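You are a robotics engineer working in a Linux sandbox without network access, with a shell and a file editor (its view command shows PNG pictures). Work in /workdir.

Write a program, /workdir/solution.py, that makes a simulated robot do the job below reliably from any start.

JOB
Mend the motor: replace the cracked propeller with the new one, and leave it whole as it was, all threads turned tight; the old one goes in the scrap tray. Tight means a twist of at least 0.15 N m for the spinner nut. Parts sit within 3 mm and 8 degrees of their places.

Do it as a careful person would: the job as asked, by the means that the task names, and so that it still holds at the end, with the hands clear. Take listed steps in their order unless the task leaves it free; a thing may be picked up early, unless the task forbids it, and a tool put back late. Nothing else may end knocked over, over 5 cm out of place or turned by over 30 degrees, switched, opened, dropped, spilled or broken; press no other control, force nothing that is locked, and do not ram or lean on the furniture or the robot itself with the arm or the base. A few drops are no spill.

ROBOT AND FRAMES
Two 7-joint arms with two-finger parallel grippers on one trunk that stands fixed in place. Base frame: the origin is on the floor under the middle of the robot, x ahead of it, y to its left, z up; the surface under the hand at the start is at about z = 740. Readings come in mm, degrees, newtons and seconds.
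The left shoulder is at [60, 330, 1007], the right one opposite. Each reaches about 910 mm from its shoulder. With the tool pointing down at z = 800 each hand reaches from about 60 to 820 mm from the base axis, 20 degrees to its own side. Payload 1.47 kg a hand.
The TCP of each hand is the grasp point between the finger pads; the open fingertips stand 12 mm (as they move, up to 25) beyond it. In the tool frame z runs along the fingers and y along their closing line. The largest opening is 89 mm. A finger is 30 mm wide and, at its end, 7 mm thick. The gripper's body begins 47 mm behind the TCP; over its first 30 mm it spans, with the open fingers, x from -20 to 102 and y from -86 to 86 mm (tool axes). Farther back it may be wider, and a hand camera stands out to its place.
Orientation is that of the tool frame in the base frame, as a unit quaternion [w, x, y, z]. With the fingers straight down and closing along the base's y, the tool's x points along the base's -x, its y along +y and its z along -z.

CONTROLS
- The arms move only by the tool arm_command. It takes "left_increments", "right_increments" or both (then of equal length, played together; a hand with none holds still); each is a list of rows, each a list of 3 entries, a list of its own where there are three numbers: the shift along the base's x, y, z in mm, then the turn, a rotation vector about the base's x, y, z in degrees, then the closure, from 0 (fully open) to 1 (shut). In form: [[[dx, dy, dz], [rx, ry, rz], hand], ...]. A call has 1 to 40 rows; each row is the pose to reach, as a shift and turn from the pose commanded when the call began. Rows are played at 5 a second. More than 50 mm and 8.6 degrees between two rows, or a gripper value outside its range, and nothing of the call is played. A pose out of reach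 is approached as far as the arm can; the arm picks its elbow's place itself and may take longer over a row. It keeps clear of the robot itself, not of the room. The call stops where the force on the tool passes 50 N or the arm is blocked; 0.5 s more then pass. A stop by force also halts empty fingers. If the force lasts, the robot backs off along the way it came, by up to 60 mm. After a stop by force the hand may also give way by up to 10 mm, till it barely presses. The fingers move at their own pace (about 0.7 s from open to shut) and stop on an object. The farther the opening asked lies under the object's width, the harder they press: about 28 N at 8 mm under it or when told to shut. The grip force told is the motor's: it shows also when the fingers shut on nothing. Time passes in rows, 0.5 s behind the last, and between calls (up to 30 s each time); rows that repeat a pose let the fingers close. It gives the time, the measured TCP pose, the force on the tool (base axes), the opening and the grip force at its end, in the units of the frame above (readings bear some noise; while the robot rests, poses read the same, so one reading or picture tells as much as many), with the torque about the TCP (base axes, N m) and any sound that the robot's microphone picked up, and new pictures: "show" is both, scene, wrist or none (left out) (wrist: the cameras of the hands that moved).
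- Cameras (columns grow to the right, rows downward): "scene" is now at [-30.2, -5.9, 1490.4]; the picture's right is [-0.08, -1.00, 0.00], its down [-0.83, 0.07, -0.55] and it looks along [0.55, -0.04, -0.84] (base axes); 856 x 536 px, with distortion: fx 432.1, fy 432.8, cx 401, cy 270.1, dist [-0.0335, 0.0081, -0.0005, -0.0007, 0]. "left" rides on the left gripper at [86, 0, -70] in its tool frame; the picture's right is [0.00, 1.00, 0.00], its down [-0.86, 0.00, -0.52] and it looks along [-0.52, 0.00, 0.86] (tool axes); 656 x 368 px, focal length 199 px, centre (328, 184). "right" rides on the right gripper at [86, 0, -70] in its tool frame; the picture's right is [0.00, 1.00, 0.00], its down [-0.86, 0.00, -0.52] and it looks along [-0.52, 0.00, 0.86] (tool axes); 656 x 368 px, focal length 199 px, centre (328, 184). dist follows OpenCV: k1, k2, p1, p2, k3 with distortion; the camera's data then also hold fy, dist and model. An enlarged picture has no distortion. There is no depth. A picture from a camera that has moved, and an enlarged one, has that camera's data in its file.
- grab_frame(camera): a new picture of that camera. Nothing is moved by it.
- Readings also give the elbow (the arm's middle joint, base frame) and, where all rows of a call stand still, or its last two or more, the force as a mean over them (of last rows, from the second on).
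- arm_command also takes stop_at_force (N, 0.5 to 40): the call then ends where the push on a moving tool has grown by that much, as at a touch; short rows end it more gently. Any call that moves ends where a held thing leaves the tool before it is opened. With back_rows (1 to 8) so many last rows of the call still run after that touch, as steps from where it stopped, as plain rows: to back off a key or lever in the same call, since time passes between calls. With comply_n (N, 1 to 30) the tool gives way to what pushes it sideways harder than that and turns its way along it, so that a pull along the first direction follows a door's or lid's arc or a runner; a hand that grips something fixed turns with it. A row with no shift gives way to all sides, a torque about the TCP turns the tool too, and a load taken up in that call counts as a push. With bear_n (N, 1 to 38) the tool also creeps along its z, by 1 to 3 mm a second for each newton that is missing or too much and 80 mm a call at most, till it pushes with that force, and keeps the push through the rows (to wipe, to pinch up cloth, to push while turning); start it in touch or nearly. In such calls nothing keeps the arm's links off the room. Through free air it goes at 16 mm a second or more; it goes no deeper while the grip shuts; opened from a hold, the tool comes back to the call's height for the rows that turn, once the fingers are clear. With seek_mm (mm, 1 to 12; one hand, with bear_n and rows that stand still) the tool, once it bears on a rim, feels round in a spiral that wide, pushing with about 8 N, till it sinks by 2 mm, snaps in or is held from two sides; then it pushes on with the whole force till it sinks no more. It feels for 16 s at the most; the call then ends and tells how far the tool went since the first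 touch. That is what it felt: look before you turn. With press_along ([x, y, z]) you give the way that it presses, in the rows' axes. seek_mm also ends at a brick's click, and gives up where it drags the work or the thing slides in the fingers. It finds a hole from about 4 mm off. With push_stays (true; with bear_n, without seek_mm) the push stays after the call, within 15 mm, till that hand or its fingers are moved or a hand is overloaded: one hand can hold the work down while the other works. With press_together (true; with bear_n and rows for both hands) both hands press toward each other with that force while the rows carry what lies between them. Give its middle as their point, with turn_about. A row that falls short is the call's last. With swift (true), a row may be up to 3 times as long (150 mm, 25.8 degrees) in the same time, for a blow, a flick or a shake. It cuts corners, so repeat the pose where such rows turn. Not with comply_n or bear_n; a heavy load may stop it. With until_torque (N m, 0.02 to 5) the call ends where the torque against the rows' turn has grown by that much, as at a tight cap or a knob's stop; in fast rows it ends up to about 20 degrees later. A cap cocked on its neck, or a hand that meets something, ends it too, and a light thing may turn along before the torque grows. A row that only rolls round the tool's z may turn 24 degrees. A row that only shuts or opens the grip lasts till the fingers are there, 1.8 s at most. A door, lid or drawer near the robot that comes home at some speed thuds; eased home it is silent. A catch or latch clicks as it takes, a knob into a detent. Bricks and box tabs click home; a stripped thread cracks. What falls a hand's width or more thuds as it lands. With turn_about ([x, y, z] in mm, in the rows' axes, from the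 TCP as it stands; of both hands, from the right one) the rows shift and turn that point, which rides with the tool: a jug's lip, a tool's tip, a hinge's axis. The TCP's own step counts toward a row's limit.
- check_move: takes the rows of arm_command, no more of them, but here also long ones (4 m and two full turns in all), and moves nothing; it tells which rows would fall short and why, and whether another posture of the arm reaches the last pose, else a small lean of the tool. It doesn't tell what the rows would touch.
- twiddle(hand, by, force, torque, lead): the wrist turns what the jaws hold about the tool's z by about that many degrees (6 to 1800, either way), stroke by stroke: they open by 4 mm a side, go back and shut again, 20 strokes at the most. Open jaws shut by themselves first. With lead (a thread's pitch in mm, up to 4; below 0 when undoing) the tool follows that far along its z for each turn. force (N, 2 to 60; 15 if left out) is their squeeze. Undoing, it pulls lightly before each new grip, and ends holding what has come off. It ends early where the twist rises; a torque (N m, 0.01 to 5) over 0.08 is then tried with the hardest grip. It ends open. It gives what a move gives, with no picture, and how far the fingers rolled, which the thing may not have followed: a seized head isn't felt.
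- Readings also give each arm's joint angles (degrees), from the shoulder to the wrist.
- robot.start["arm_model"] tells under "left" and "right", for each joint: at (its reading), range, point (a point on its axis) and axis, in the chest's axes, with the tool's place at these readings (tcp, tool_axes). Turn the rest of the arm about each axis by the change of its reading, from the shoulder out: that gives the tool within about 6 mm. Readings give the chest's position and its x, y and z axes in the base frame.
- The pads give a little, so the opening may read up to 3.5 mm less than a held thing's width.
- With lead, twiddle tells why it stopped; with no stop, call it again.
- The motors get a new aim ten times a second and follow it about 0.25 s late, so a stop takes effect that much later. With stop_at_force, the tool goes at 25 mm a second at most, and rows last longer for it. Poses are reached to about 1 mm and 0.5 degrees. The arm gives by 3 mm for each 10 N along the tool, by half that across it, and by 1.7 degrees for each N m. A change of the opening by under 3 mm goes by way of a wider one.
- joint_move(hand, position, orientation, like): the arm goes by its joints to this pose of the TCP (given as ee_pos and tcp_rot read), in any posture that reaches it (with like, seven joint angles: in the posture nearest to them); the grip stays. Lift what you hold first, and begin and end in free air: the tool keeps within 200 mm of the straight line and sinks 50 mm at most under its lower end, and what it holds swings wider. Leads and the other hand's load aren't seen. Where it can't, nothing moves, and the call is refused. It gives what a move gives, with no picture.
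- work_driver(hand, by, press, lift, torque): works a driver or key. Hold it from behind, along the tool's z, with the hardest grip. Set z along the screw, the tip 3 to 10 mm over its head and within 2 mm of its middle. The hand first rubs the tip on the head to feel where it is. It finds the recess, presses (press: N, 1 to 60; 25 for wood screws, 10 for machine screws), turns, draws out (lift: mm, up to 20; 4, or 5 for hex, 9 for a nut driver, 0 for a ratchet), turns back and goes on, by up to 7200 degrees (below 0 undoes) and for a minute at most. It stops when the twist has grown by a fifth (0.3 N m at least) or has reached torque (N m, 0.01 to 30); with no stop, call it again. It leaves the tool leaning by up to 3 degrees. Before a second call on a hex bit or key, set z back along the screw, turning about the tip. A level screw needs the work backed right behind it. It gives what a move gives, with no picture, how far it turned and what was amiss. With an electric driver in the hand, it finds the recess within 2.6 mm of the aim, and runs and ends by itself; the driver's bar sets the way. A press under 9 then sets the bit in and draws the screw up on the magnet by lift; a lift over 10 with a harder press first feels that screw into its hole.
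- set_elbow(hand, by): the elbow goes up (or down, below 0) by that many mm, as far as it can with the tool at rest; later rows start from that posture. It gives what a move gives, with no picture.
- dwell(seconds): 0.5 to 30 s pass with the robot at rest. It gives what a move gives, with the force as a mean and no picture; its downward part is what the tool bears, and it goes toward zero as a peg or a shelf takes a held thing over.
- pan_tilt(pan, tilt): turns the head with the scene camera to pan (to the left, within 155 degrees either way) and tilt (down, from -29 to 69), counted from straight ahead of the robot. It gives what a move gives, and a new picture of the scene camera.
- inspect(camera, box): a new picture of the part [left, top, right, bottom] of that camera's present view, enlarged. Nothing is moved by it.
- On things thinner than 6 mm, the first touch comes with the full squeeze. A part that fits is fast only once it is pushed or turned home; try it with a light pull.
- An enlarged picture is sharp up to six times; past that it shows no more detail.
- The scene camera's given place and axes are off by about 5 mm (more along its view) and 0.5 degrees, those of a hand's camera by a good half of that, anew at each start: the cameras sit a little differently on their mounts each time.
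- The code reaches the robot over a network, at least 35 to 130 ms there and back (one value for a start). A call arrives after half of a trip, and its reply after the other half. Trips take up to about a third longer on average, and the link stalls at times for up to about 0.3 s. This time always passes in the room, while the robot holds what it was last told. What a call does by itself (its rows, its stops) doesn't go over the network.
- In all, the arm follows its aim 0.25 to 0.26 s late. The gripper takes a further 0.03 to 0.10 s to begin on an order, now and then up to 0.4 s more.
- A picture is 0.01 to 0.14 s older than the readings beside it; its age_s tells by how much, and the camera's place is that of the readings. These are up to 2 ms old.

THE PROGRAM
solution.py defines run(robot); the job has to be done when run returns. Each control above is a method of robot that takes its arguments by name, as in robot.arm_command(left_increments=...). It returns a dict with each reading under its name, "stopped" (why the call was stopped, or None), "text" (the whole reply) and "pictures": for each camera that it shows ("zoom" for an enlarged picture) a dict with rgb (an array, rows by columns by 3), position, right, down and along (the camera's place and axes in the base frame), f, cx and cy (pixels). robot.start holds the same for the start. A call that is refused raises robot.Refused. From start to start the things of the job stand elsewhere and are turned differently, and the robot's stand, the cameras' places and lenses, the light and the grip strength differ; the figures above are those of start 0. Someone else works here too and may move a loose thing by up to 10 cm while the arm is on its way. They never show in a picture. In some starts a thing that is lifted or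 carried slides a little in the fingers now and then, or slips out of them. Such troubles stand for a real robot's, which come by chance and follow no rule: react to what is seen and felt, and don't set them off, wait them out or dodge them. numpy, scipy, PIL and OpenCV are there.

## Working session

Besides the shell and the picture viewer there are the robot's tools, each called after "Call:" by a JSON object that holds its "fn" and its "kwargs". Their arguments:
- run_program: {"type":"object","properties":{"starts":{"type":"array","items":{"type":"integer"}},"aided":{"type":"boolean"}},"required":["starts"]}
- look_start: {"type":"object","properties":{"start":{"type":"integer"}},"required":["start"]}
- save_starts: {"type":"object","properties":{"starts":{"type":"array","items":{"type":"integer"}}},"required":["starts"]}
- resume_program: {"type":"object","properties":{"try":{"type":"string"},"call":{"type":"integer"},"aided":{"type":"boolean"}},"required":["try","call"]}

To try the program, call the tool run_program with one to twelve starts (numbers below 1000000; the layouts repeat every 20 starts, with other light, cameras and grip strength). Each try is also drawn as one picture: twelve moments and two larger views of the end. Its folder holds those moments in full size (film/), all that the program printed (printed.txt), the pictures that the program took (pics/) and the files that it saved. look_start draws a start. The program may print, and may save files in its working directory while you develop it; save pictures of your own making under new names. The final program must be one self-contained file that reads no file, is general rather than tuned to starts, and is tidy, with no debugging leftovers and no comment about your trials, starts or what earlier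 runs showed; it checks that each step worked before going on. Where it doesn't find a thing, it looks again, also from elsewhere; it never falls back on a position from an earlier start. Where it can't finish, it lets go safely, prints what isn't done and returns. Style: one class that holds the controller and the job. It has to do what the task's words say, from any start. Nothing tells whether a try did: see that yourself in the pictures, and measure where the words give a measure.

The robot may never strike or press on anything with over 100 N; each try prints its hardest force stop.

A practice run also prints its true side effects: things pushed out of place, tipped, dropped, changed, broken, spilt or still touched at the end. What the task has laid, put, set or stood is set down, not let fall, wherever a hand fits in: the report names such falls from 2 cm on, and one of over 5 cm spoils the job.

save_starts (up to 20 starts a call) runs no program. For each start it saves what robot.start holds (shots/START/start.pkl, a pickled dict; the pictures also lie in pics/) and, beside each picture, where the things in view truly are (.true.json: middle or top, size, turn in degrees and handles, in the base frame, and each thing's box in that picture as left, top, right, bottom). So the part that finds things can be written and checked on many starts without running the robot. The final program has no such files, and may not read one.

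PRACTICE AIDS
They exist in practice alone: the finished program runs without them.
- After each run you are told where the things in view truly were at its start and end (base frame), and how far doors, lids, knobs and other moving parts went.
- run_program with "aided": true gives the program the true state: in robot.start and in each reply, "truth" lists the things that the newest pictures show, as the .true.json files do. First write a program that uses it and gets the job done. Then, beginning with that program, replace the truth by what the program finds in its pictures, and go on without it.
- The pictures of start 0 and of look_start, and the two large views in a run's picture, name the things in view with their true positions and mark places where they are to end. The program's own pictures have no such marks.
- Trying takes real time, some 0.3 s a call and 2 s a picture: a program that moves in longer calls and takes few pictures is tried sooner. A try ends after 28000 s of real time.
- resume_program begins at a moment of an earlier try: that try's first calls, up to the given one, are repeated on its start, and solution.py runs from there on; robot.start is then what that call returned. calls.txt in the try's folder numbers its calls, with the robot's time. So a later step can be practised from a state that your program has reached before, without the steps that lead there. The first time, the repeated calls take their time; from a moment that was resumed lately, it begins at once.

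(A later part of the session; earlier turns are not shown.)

View /workdir/tmp/m0.png

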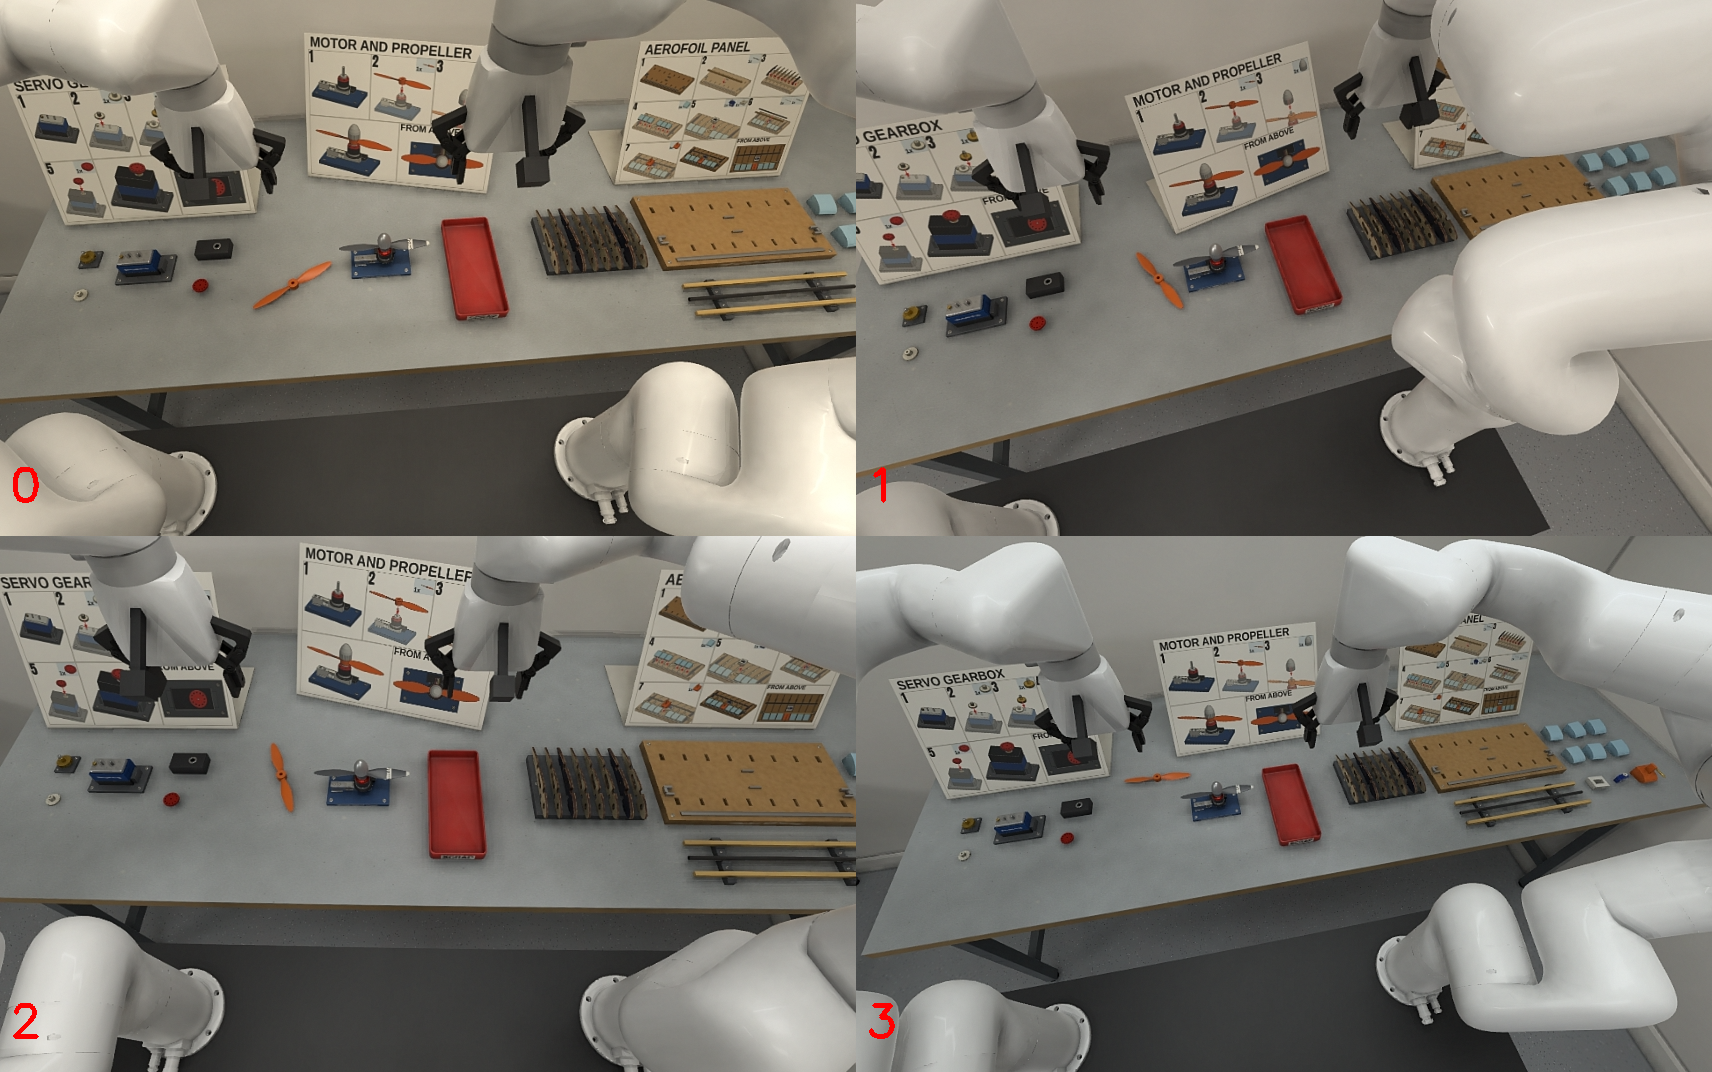

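View /workdir/tmp/m1.png

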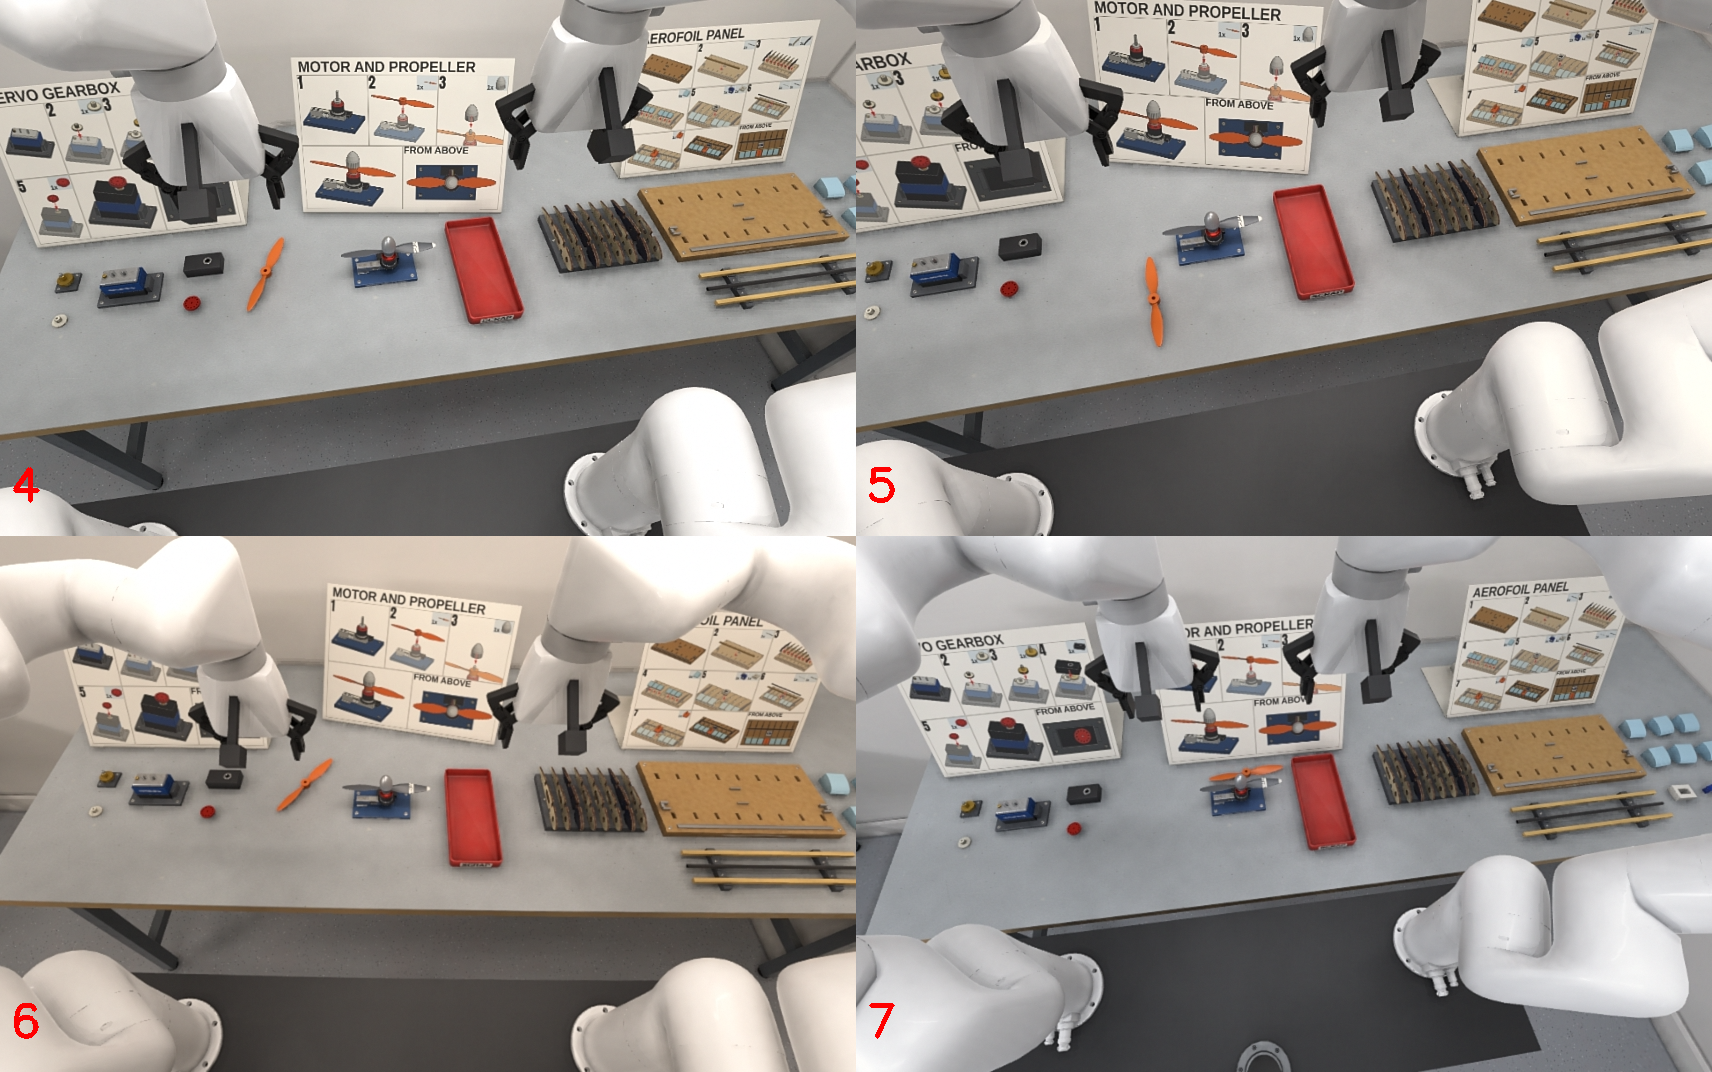

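View /workdir/tmp/m2.png

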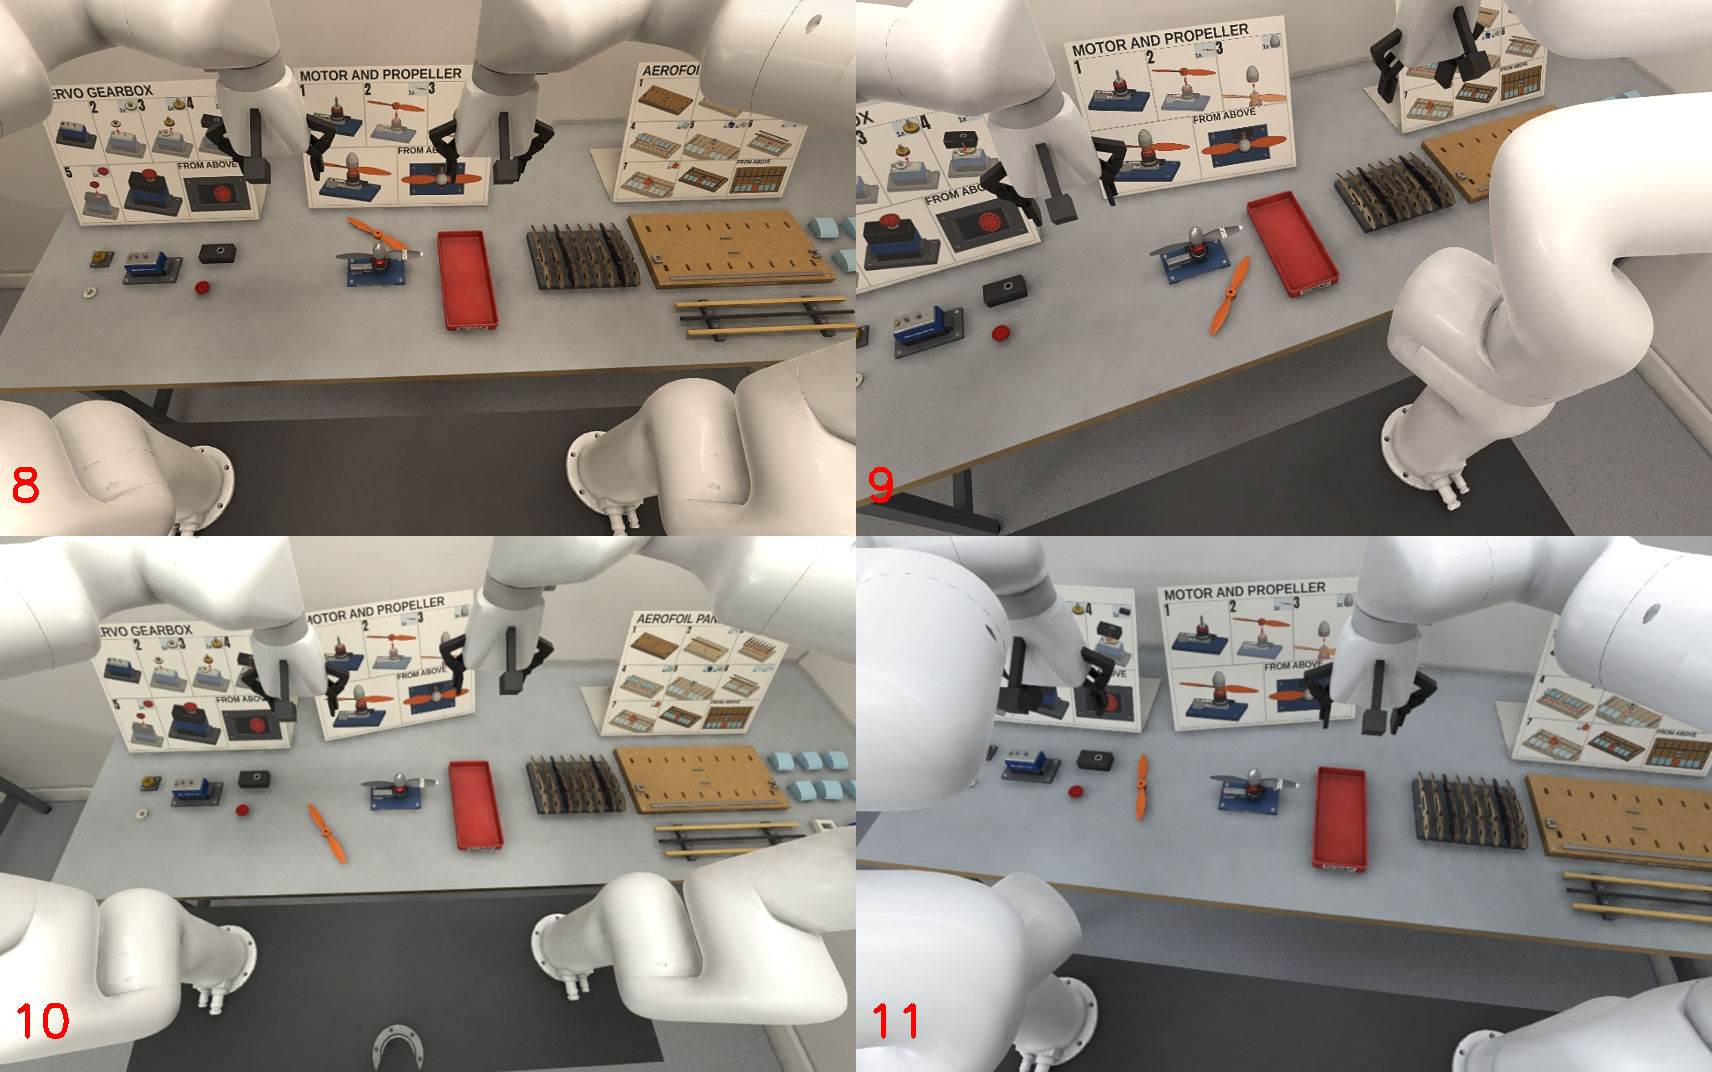

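View /workdir/tmp/m3.png

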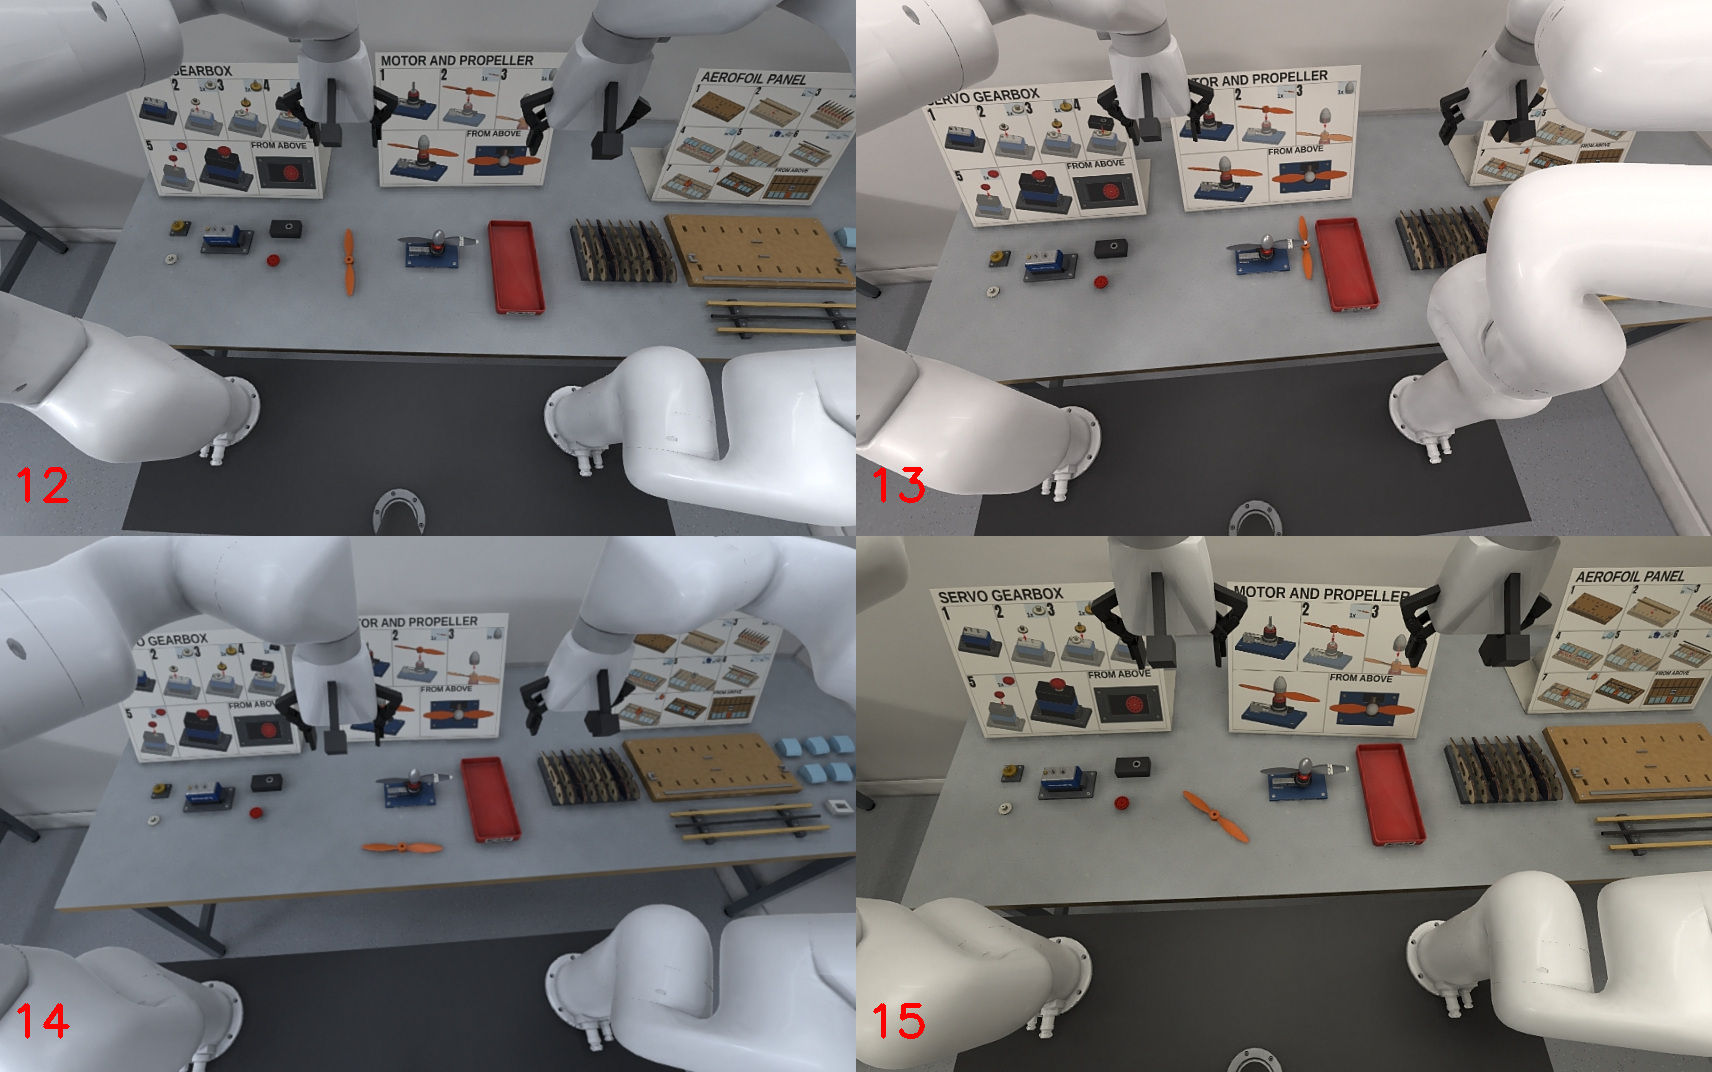

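View /workdir/tmp/m4.png

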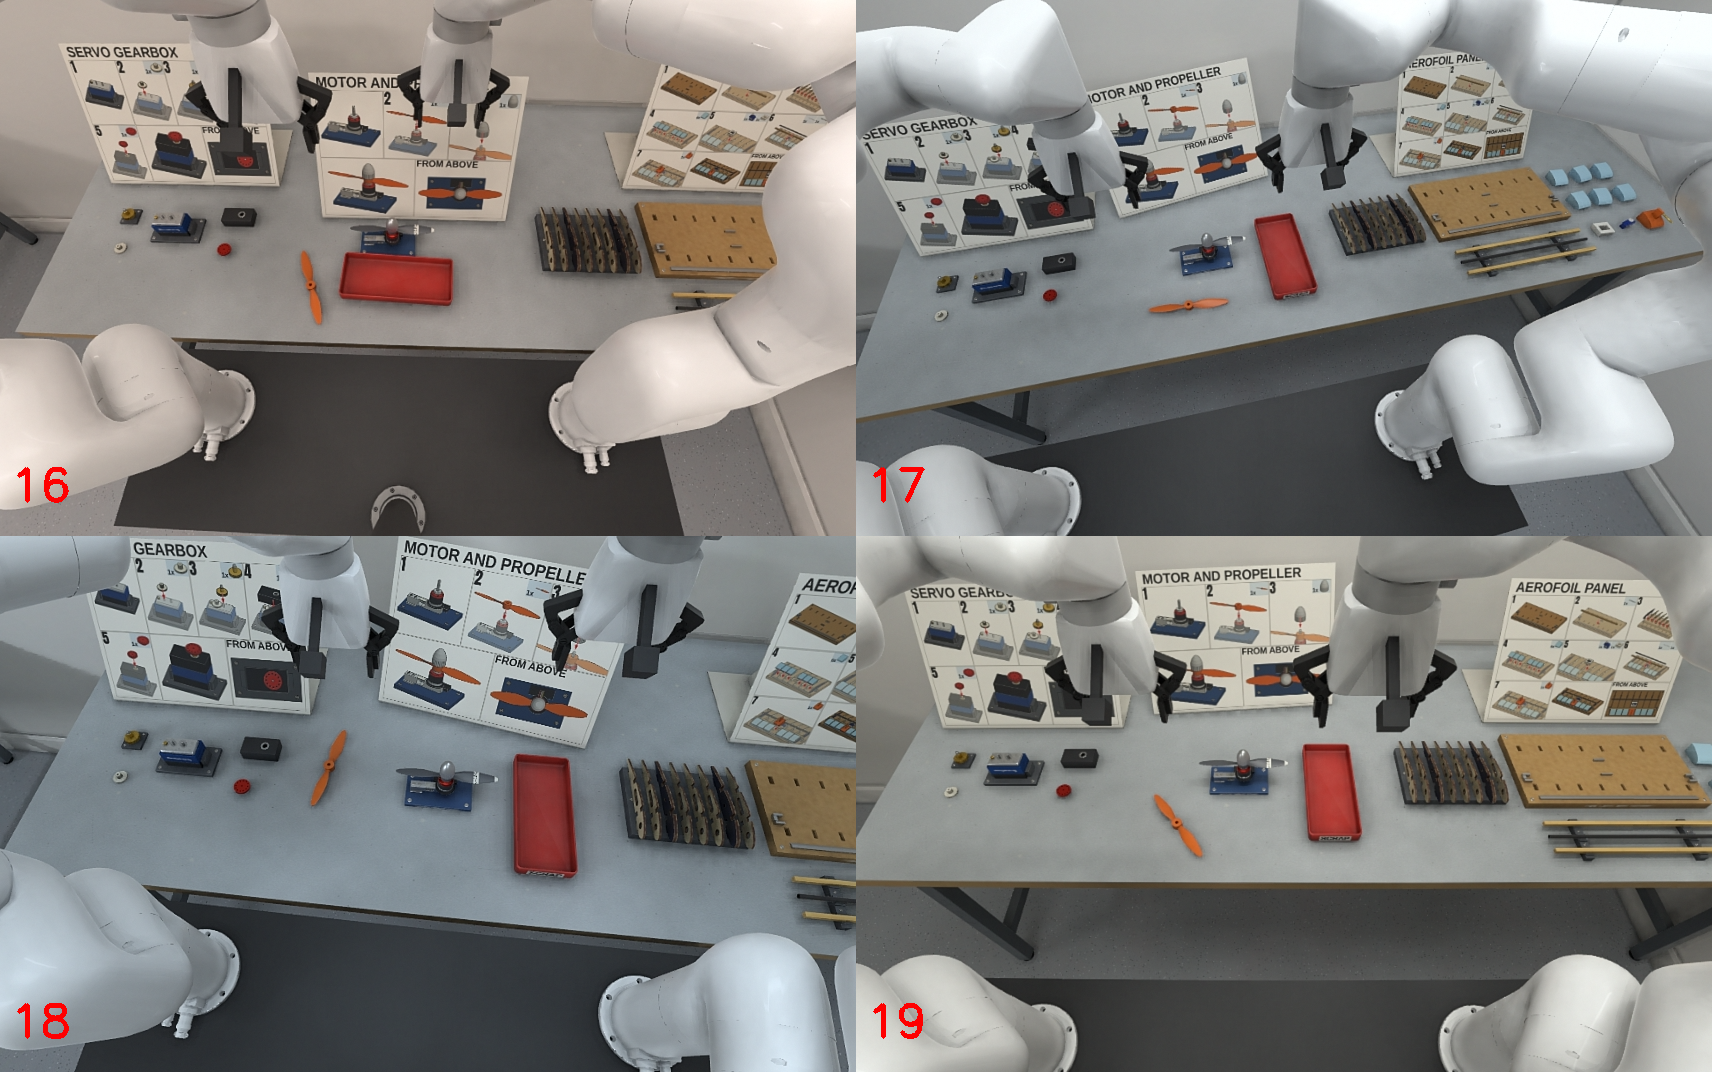

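```bash
cd /workdir; cat > dev_base.py <<'EOF'
import numpy as np, cv2, pickle
from scipy.spatial.transform import Rotation as Rot

DOWN = np.array([[-1.,0,0],[0,1,0],[0,0,-1]])
def qR(q): return Rot.from_quat([q[1],q[2],q[3],q[0]]).as_matrix()
def down(yaw, pitch=0):
    return Rot.from_euler('z',yaw,degrees=True).as_matrix() @ Rot.from_euler('y',pitch,degrees=True).as_matrix() @ DOWN
class B:
    def __init__(s, robot):
        s.r=robot; s.last=dict(robot.start); s.n=0
        s.grip={h:(0. if robot.start[h+'_opening']>85 else 1.) for h in ('left','right')}
        s.truth={}
        s.note(robot.start)
    def note(s,rep):
        s.last.update(rep)
        t=rep.get('truth')
        if t:
            if isinstance(t,dict): t=t.get('things',t)
            for o in t: s.truth[o['name']]=o
        return rep
    def pos(s,h): return np.array(s.last[h+'_ee_pos'],float)
    def rot(s,h): return qR(s.last[h+'_tcp_rot'])
    def say(s,tag,h,rep):
        R=s.rot(h); e=Rot.from_matrix(R@DOWN.T).as_euler('zyx',degrees=True)
        print(tag,'t',rep.get('t'),'pos',rep.get(h+'_ee_pos'),'ypr',e.round(1),'F',rep.get(h+'_wrist_force'),'T',rep.get(h+'_torque'),'open',rep.get(h+'_opening'),rep.get(h+'_gripper_force'),'j7',rep.get(h+'_joint angles',[0]*7)[6],'stopped',rep.get('stopped'))
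        ex=[l for l in rep['text'].split('\n') if not l.startswith(('left_','right_','t:','chest','head pan'))]
        if ex: print('    ',[e[:600] for e in ex if not e.startswith('truth')])
    def move(s,h,p=None,R=None,g=None,step=40,ang=8,hold=0,tag='move',**kw):
        p0,R0=s.pos(h),s.rot(h)
        d=np.zeros(3) if p is None else np.array(p,float)-p0
        w=np.zeros(3) if R is None else Rot.from_matrix(R@R0.T).as_rotvec(degrees=True)
        if g is not None: s.grip[h]=g
        n=int(max(1,np.ceil(np.linalg.norm(d)/step),np.ceil(np.linalg.norm(w)/ang)))
        rows=[[list(map(float,d*i/n)),list(map(float,w*i/n)),float(s.grip[h])] for i in range(1,n+1)]
        rows+= [rows[-1]]*hold
        rep=s.note(s.r.arm_command(**{h+'_increments':rows},**kw))
        s.say(tag,h,rep)
        return rep
    def save(s,name,pic):
        pickle.dump(pic,open(name+'.pkl','wb'))
        cv2.imwrite(name+'.png',pic['rgb'][:,:,::-1])
    def grab(s,c,name=None):
        rep=s.note(s.r.grab_frame(camera=c)); p=rep['pictures'][c]
        if name: s.save(name,p)
        return p
    def zoom(s,c,box,name=None):
        rep=s.note(s.r.inspect(camera=c,box=[int(b) for b in box])); p=rep['pictures']['zoom']
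        print('zoom',box,{k:(v if k!='rgb' else v.shape) for k,v in p.items()})
        if name: s.save(name,p)
        return p
def proj(p,X):
    d=np.asarray(X,float)-p['position']
    z=d@p['along']
    return np.stack([p['cx']+p['f']*(d@p['right'])/z,p['cy']+p.get('fy',p['f'])*(d@p['down'])/z],-1)
EOF
cat > exp1.py <<'EOF'
def run(robot):
    b=B(robot)
    print(robot.start.keys()); print(type(robot.start.get('truth')))
    nut=np.array(b.truth['spinner nut']['centre']); new=np.array(b.truth['new propeller']['centre'])
    b.zoom('scene',[285,50,525,220],'card')
    p=robot.start['pictures']['scene']
    u=proj(p,nut-[0,0,30]); b.zoom('scene',[u[0]-65,u[1]-45,u[0]+65,u[1]+45],'motor_scene')
    b.move('right',nut+[0,0,70],down(0))
    p=b.grab('right','r1'); u=proj(p,nut-[0,0,20]); b.zoom('right',[u[0]-140,u[1]-80,u[0]+140,u[1]+80],'r1z')
    b.zoom('right',[u[0]-55,u[1]-45,u[0]+55,u[1]+45],'r1zz')
    b.move('right',nut+[-90,0,30],down(0,-25))
    p=b.grab('right','r2'); u=proj(p,nut-[0,0,20]); b.zoom('right',[u[0]-110,u[1]-70,u[0]+110,u[1]+70],'r2z')
    b.move('right',[400,-250,1000],down(0))
    b.move('left',new+[0,0,60],down(b.truth['new propeller']['yaw']-180))
    p=b.grab('left','l1'); u=proj(p,new); b.zoom('left',[u[0]-55,u[1]-45,u[0]+55,u[1]+45],'l1zz')
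EOF
cat dev_base.py exp1.py > solution.py
```

```text
(no output)
```

Call:
{"fn": "run_program", "kwargs": {"starts": [4], "aided": true}}

```text
start 4: the program ran to its end; ended at 10 s after 13 calls; force stops 0; side effects: none; picture: runs/002_start4/film.png
truly, at the start (base frame, mm): new propeller middle [538.0, 166.0, 746.0], turned 159.0 degrees; spinner nut middle [515.0, -70.0, 822.0], turned -90.0 degrees; cracked propeller middle [515.0, -70.0, 800.0], turned -90.0 degrees; scrap top [485.0, -245.0, 744.0], turned -90.0 degrees; scrap tray middle [485.0, -245.0, 752.0], turned -90.0 degrees; plywood rib middle [530.0, -409.0, 763.0], turned -90.0 degrees; servo wheel middle [485.0, 300.0, 745.0], turned -90.0 degrees; plywood rib middle [530.0, -435.0, 763.0], turned -90.0 degrees; end rib middle [530.0, -461.0, 763.0], turned -90.0 degrees; gear cover middle [570.0, 285.0, 751.0], turned -90.0 degrees; plywood rib middle [530.0, -487.0, 763.0], turned -90.0 degrees
truly, at the end (base frame, mm): new propeller middle [538.0, 166.0, 746.0], turned 159.0 degrees; spinner nut middle [515.0, -70.0, 822.0], turned -90.0 degrees; cracked propeller middle [515.0, -70.0, 800.0], turned -90.0 degrees; scrap top [485.0, -245.0, 744.0], turned -90.0 degrees; gear cover middle [570.0, 285.0, 751.0], turned -90.0 degrees; servo wheel middle [485.0, 300.0, 745.0], turned -90.0 degrees; scrap tray middle [485.0, -245.0, 752.0], turned -90.0 degrees; plywood rib middle [530.0, -409.0, 763.0], turned -90.0 degrees; plywood rib middle [530.0, -435.0, 763.0], turned -90.0 degrees; leaflet middle [764.0, 420.0, 873.0], turned -90.0 degrees; end rib middle [530.0, -461.0, 763.0], turned -90.0 degrees; plywood rib middle [530.0, -487.0, 763.0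], turned -90.0 degrees; leaflet middle [750.0, -131.0, 873.0], turned -98.0 degrees; plywood rib middle [530.0, -513.0, 763.0], turned -90.0 degrees; plywood rib middle [530.0, -539.0, 763.0], turned -90.0 degrees; end rib middle [530.0, -565.0, 763.0], turned -90.0 degrees
-0.5853]), 'along': array([ 0.5788, -0.0867, -0.8108]), 'f': 2838.5, 'cx': 499.3, 'cy': 369.9, 'age_s': 0.045, 'rgb': (537, 856, 3)}
move t 2.8 pos [514.2, -69.4, 889.6] ypr [ 0.   0.1 -0.3] F [0.5, 0.4, 0.2] T [0.02, 0.02, 0.0] open 88.9 0.1 j7 -168.0 stopped None
     ["right joints allow a turn about the tool's z of: [360.0, -10.0]"]
zoom [np.float64(187.69018886453682), np.float64(98.18053637397355), np.float64(467.6901888645368), np.float64(258.18053637397355)] {'position': array([426. , -68.6, 958.3]), 'right': array([-4.0e-04,  1.0e+00, -2.8e-03]), 'down': array([0.8557, 0.0017, 0.5175]), 'along': array([ 0.5175, -0.0022, -0.8557]), 'f': 457.6, 'cx': 330.3, 'cy': 197.8, 'age_s': 0.027, 'rgb': (368, 656, 3)}
zoom [np.float64(272.6901888645368), np.float64(133.18053637397355), np.float64(382.6901888645368), np.float64(223.18053637397355)] {'position': array([425.8, -68.4, 958. ]), 'right': array([-7.0e-04,  1.0e+00, -2.5e-03]), 'down': array([0.8556, 0.0019, 0.5176]), 'along': array([ 0.5176, -0.0018, -0.8556]), 'f': 813.5, 'cx': 332.1, 'cy': 208.5, 'age_s': 0.023, 'rgb': (368, 656, 3)}
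move t 4.6 pos [425.2, -71.6, 853.6] ypr [ -0.  -25.1   0.5] F [0.2, 0.0, -0.5] T [0.01, 0.02, 0.0] open 88.9 0.1 j7 -134.9 stopped None
     ["right joints allow a turn about the tool's z of: [360.0, -60.0]"]
zoom [np.float64(219.0297726875284), np.float64(157.72807855364314), np.float64(439.0297726875284), np.float64(297.7280785536432)] {'position': array([316. , -71.7, 880.2]), 'right': array([4.0e-04, 1.0e+00, 6.7e-03]), 'down': array([ 0.5564, -0.0058,  0.8309]), 'along': array([ 0.8309,  0.0035, -0.5563]), 'f': 523.0, 'cx': 325.4, 'cy': 71.0, 'age_s': 0.035, 'rgb': (368, 656, 3)}
move t 6.7 pos [400.1, -248.6, 1004.0] ypr [ 0.3 -0.6  0.1] F [0.5, -0.7, 0.1] T [0.0, 0.01, 0.02] open 88.9 0.1 j7 -175.7 stopped None
     ["right joints allow a turn about the tool's z of: [360.0, 0.0]"]
move t 9.3 pos [536.5, 164.8, 806.0] ypr [-21.   -0.1  -0.2] F [0.1, -0.5, 0.7] T [0.06, 0.03, 0.03] open 89.2 0.0 j7 -175.6 stopped None
     ["left joints allow a turn about the tool's z of: [0.0, -360.0]"]
zoom [np.float64(273.2748957051111), np.float64(150.7580315171124), np.float64(383.2748957051111), np.float64(240.7580315171124)] {'position': array([455.1, 198.3, 875.3]), 'right': array([ 0.3571,  0.934 , -0.0037]), 'down': array([ 0.7985, -0.3032,  0.52  ]), 'along': array([ 0.4846, -0.1888, -0.8541]), 'f': 813.5, 'cx': 328.0, 'cy': 139.0, 'age_s': 0.04, 'rgb': (368, 656, 3)}
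```

```bash
cd /workdir; ls -R runs/002_start4; cat runs/002_start4/calls.txt | cut -c1-200; head -c 1500 runs/002_start4/printed.txt
```

```text
runs/002_start4:
calls.txt
card.pkl
card.png
film
film.png
l1.pkl
l1.png
l1zz.pkl
l1zz.png
motor_scene.pkl
motor_scene.png
pics
printed.txt
r1.pkl
r1.png
r1z.pkl
r1z.png
r1zz.pkl
r1zz.png
r2.pkl
r2.png
r2z.pkl
r2z.png
solution.py

runs/002_start4/film:
00_0s.png
01_0s.png
02_0s.png
03_7s.png
04_7s.png
05_7s.png
06_7s.png
07_7s.png
08_7s.png
09_10s.png
10_10s.png
11_10s.png

runs/002_start4/pics:
000_left.json
000_left.png
000_right.json
000_right.png
000_scene.json
000_scene.png
001_zoom.json
001_zoom.png
002_zoom.json
002_zoom.png
004_right.json
004_right.png
005_zoom.json
005_zoom.png
006_zoom.json
006_zoom.png
008_right.json
008_right.png
009_zoom.json
009_zoom.png
013_left.json
013_left.png
014_zoom.json
014_zoom.png
1 0.1 s inspect
2 0.3 s inspect
3 2.8 s arm_command
4 2.9 s grab_frame
5 3.0 s inspect
6 3.2 s inspect
7 4.6 s arm_command
8 4.7 s grab_frame
9 4.8 s inspect
10 6.7 s arm_command
11 9.3 s arm_command
12 9.4 s grab_frame
13 9.6 s inspect
dict_keys(['stopped', 'text', 't', 'left_ee_pos', 'left_tcp_rot', 'left_wrist_force', 'left_torque', 'left_opening', 'left_gripper_force', 'left_joint angles', 'left_elbow', 'right_ee_pos', 'right_tcp_rot', 'right_wrist_force', 'right_torque', 'right_opening', 'right_gripper_force', 'right_joint angles', 'right_elbow', 'chest position', 'chest axes', 'head pan, tilt', 'truth', 'pictures', 'arm_model'])
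<class 'list'>
zoom [285, 50, 525, 220] {'position': array([ -27.8,  -11.2, 1493.7]), 'right': array([-0.1482, -0.989 ,  0.    ]), 'down': array([-0.8019,  0.1201, -0.5853]), 'along': array([ 0.5788, -0.0867, -0.8108]), 'f': 1487.9, 'cx': 414.8, 'cy': 692.9, 'age_s': 0.019, 'rgb': (537, 856, 3)}
zoom [np.float64(324.20814365319154), np.float64(208.139050911573), np.float64(454.20814365319154), np.float64(298.139050911573)] {'position': array([ -27.8,  -11.2, 1493.7]), 'right': array([-0.1481, -0.989 ,  0.    ]), 'down': array([-0.8019,  0.1201, -0.5853]), 'along': array([ 0.5788, -0.0867, -0.8108]), 'f': 2838.5, 'cx': 499.3, 'cy': 369.9, 'age_s': 0.045, 'rgb': (537, 856, 3)}
move t 2.8 pos [514.2, -69.4, 889.6] ypr [ 0.   0.1 -0.3] F [0.5, 0.4, 0.2] T [0.02, 0.02, 0.0] open 88.9 0.1 j7 -168.0 stopped None
     ["right joints allow a turn about the tool's z of: [360.0, -10.0]"]
zoom [np.float64(187.69018886453682), np.float64(98.18053637397355), np.float64(467.6901888645368), np.float64(258.18053637397355)] {'position': array([426. , -68.6, 958.3]), 'right': array([-4.0e-04,  1.
```

```bash
cd /workdir; cat > mont.py <<'EOF'
import sys,cv2,numpy as np
out=sys.argv[1]; cols=int(sys.argv[2]); files=sys.argv[3:]
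ims=[cv2.imread(f) for f in files]
H=max(i.shape[0] for i in ims); W=max(i.shape[1] for i in ims)
rows=(len(ims)+cols-1)//cols
M=np.zeros((rows*H,cols*W,3),np.uint8)
for k,(i,f) in enumerate(zip(ims,files)):
    i=i.copy(); cv2.putText(i,'/'.join(f.split('/')[-3:]).replace('runs/','').replace('pics/','')[:-4],(4,14),0,0.45,(0,255,255),1)
    M[k//cols*H:k//cols*H+i.shape[0],k%cols*W:k%cols*W+i.shape[1]]=i
cv2.imwrite(out,M)
EOF
R=runs/002_start4; python3 mont.py tmp/a.png 2 $R/card.png $R/motor_scene.png;  python3 mont.py tmp/b.png 2 $R/r1.png $R/r1z.png $R/r1zz.png $R/r2z.png $R/l1.png $R/l1zz.png
```

```text
(no output)
```

View /workdir/tmp/a.png

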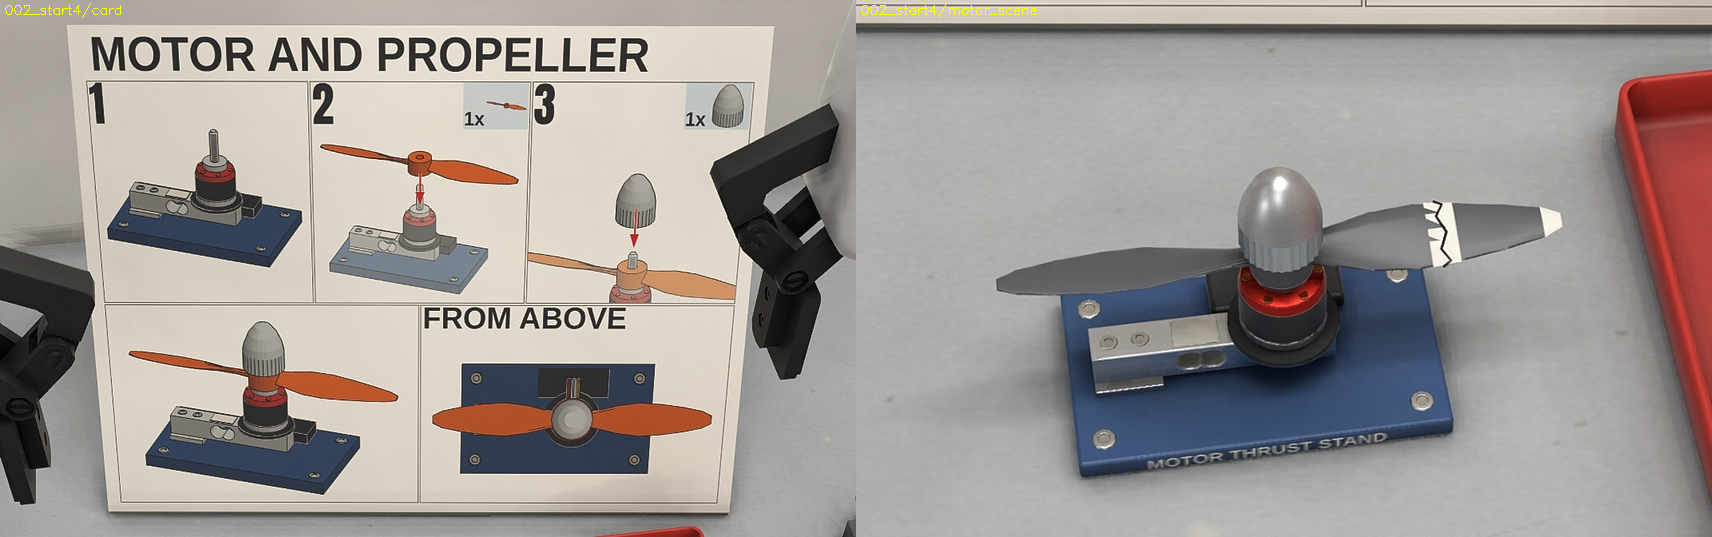

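View /workdir/tmp/b.png

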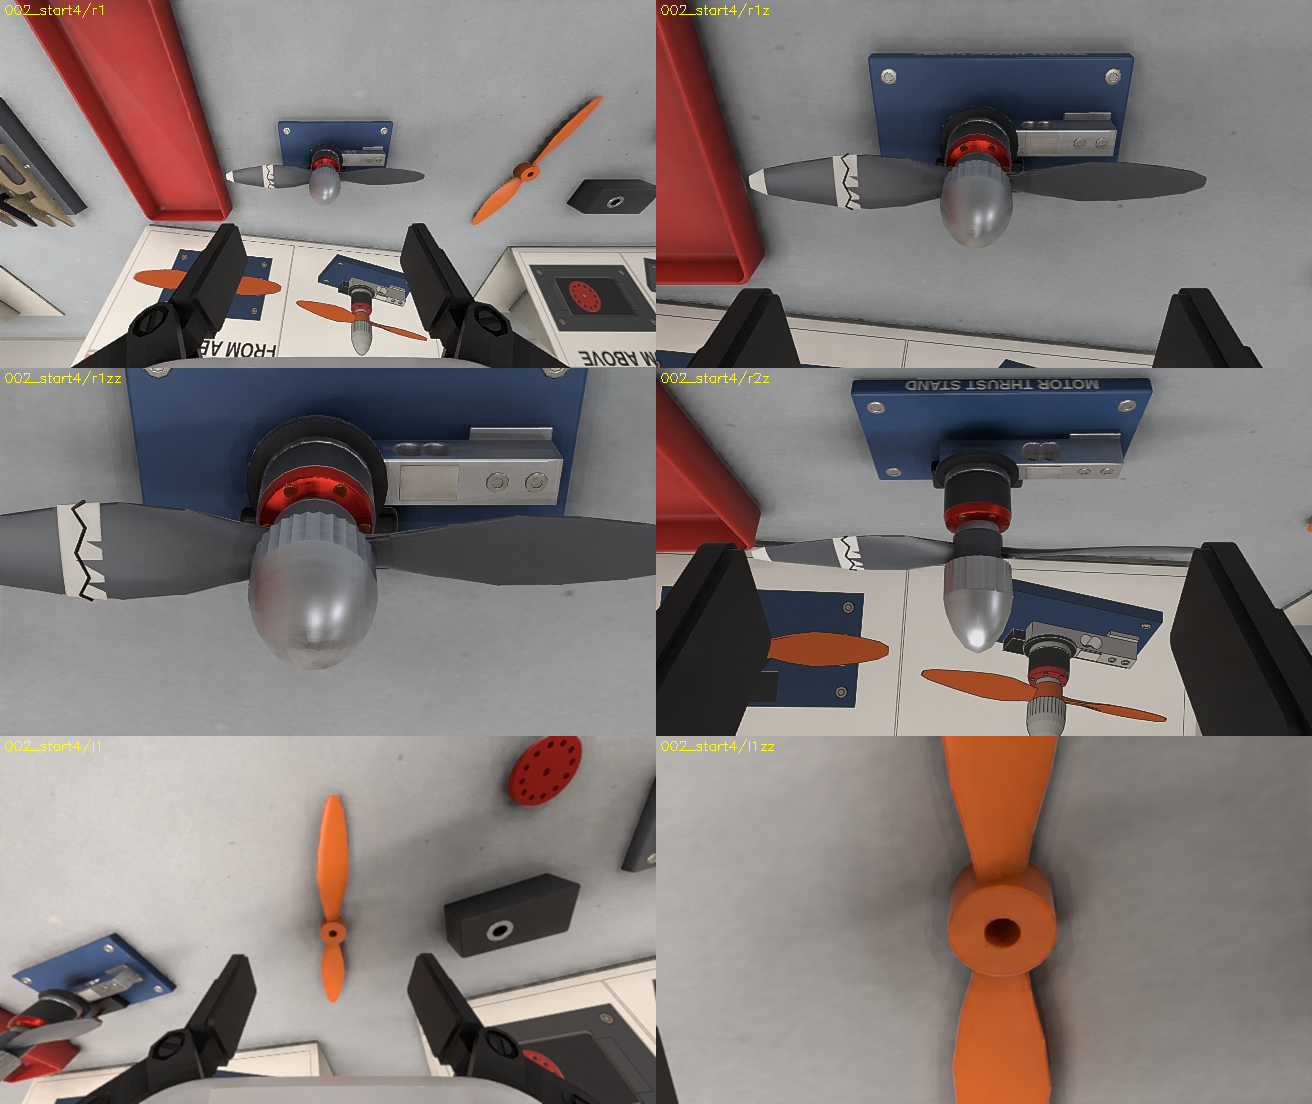

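```bash
cd /workdir; cat >> dev_base.py <<'EOF'
def fine(s,h,p,R,n=3,tol=0.25):
    for i in range(n):
        if np.linalg.norm(s.pos(h)-p)<tol and np.linalg.norm(Rot.from_matrix(R@s.rot(h).T).as_rotvec(degrees=True))<0.15: break
        s.move(h,p,R,hold=1,tag='  fine')
B.fine=fine
EOF
cat > exp2.py <<'EOF'
def run(robot):
    b=B(robot)
    nut=np.array(b.truth['spinner nut']['centre']); new=np.array(b.truth['new propeller']['centre'])
    h='right'
    b.move('left',[380,300,1034])
    P=np.array([380,-100,800.])
    b.move(h,P+[0,0,100],down(-90))
    b.say('dwell',h,b.note(robot.dwell(seconds=1)))
    b.move(h,P,down(-90))
    b.say('dwell',h,b.note(robot.dwell(seconds=1)))
    b.fine(h,P,down(-90))
    for g in [0,0.3,0.5,0.6,0.7,0.8,1.0]:
        b.move(h,[380,-100,772],down(-90),g=g,hold=5)
        b.move(h,[380,-100,745],step=1,stop_at_force=3,tag='touch %.1f'%g)
        b.say('dwell',h,b.note(robot.dwell(seconds=0.5)))
        b.move(h,[380,-100,775])
    b.move(h,[380,-100,900],g=0.4)
    b.move(h,nut+[0,0,60],down(-90))
    b.fine(h,nut+[0,0,60],down(-90))
EOF
cat dev_base.py exp2.py > solution.py
```

```text
(no output)
```

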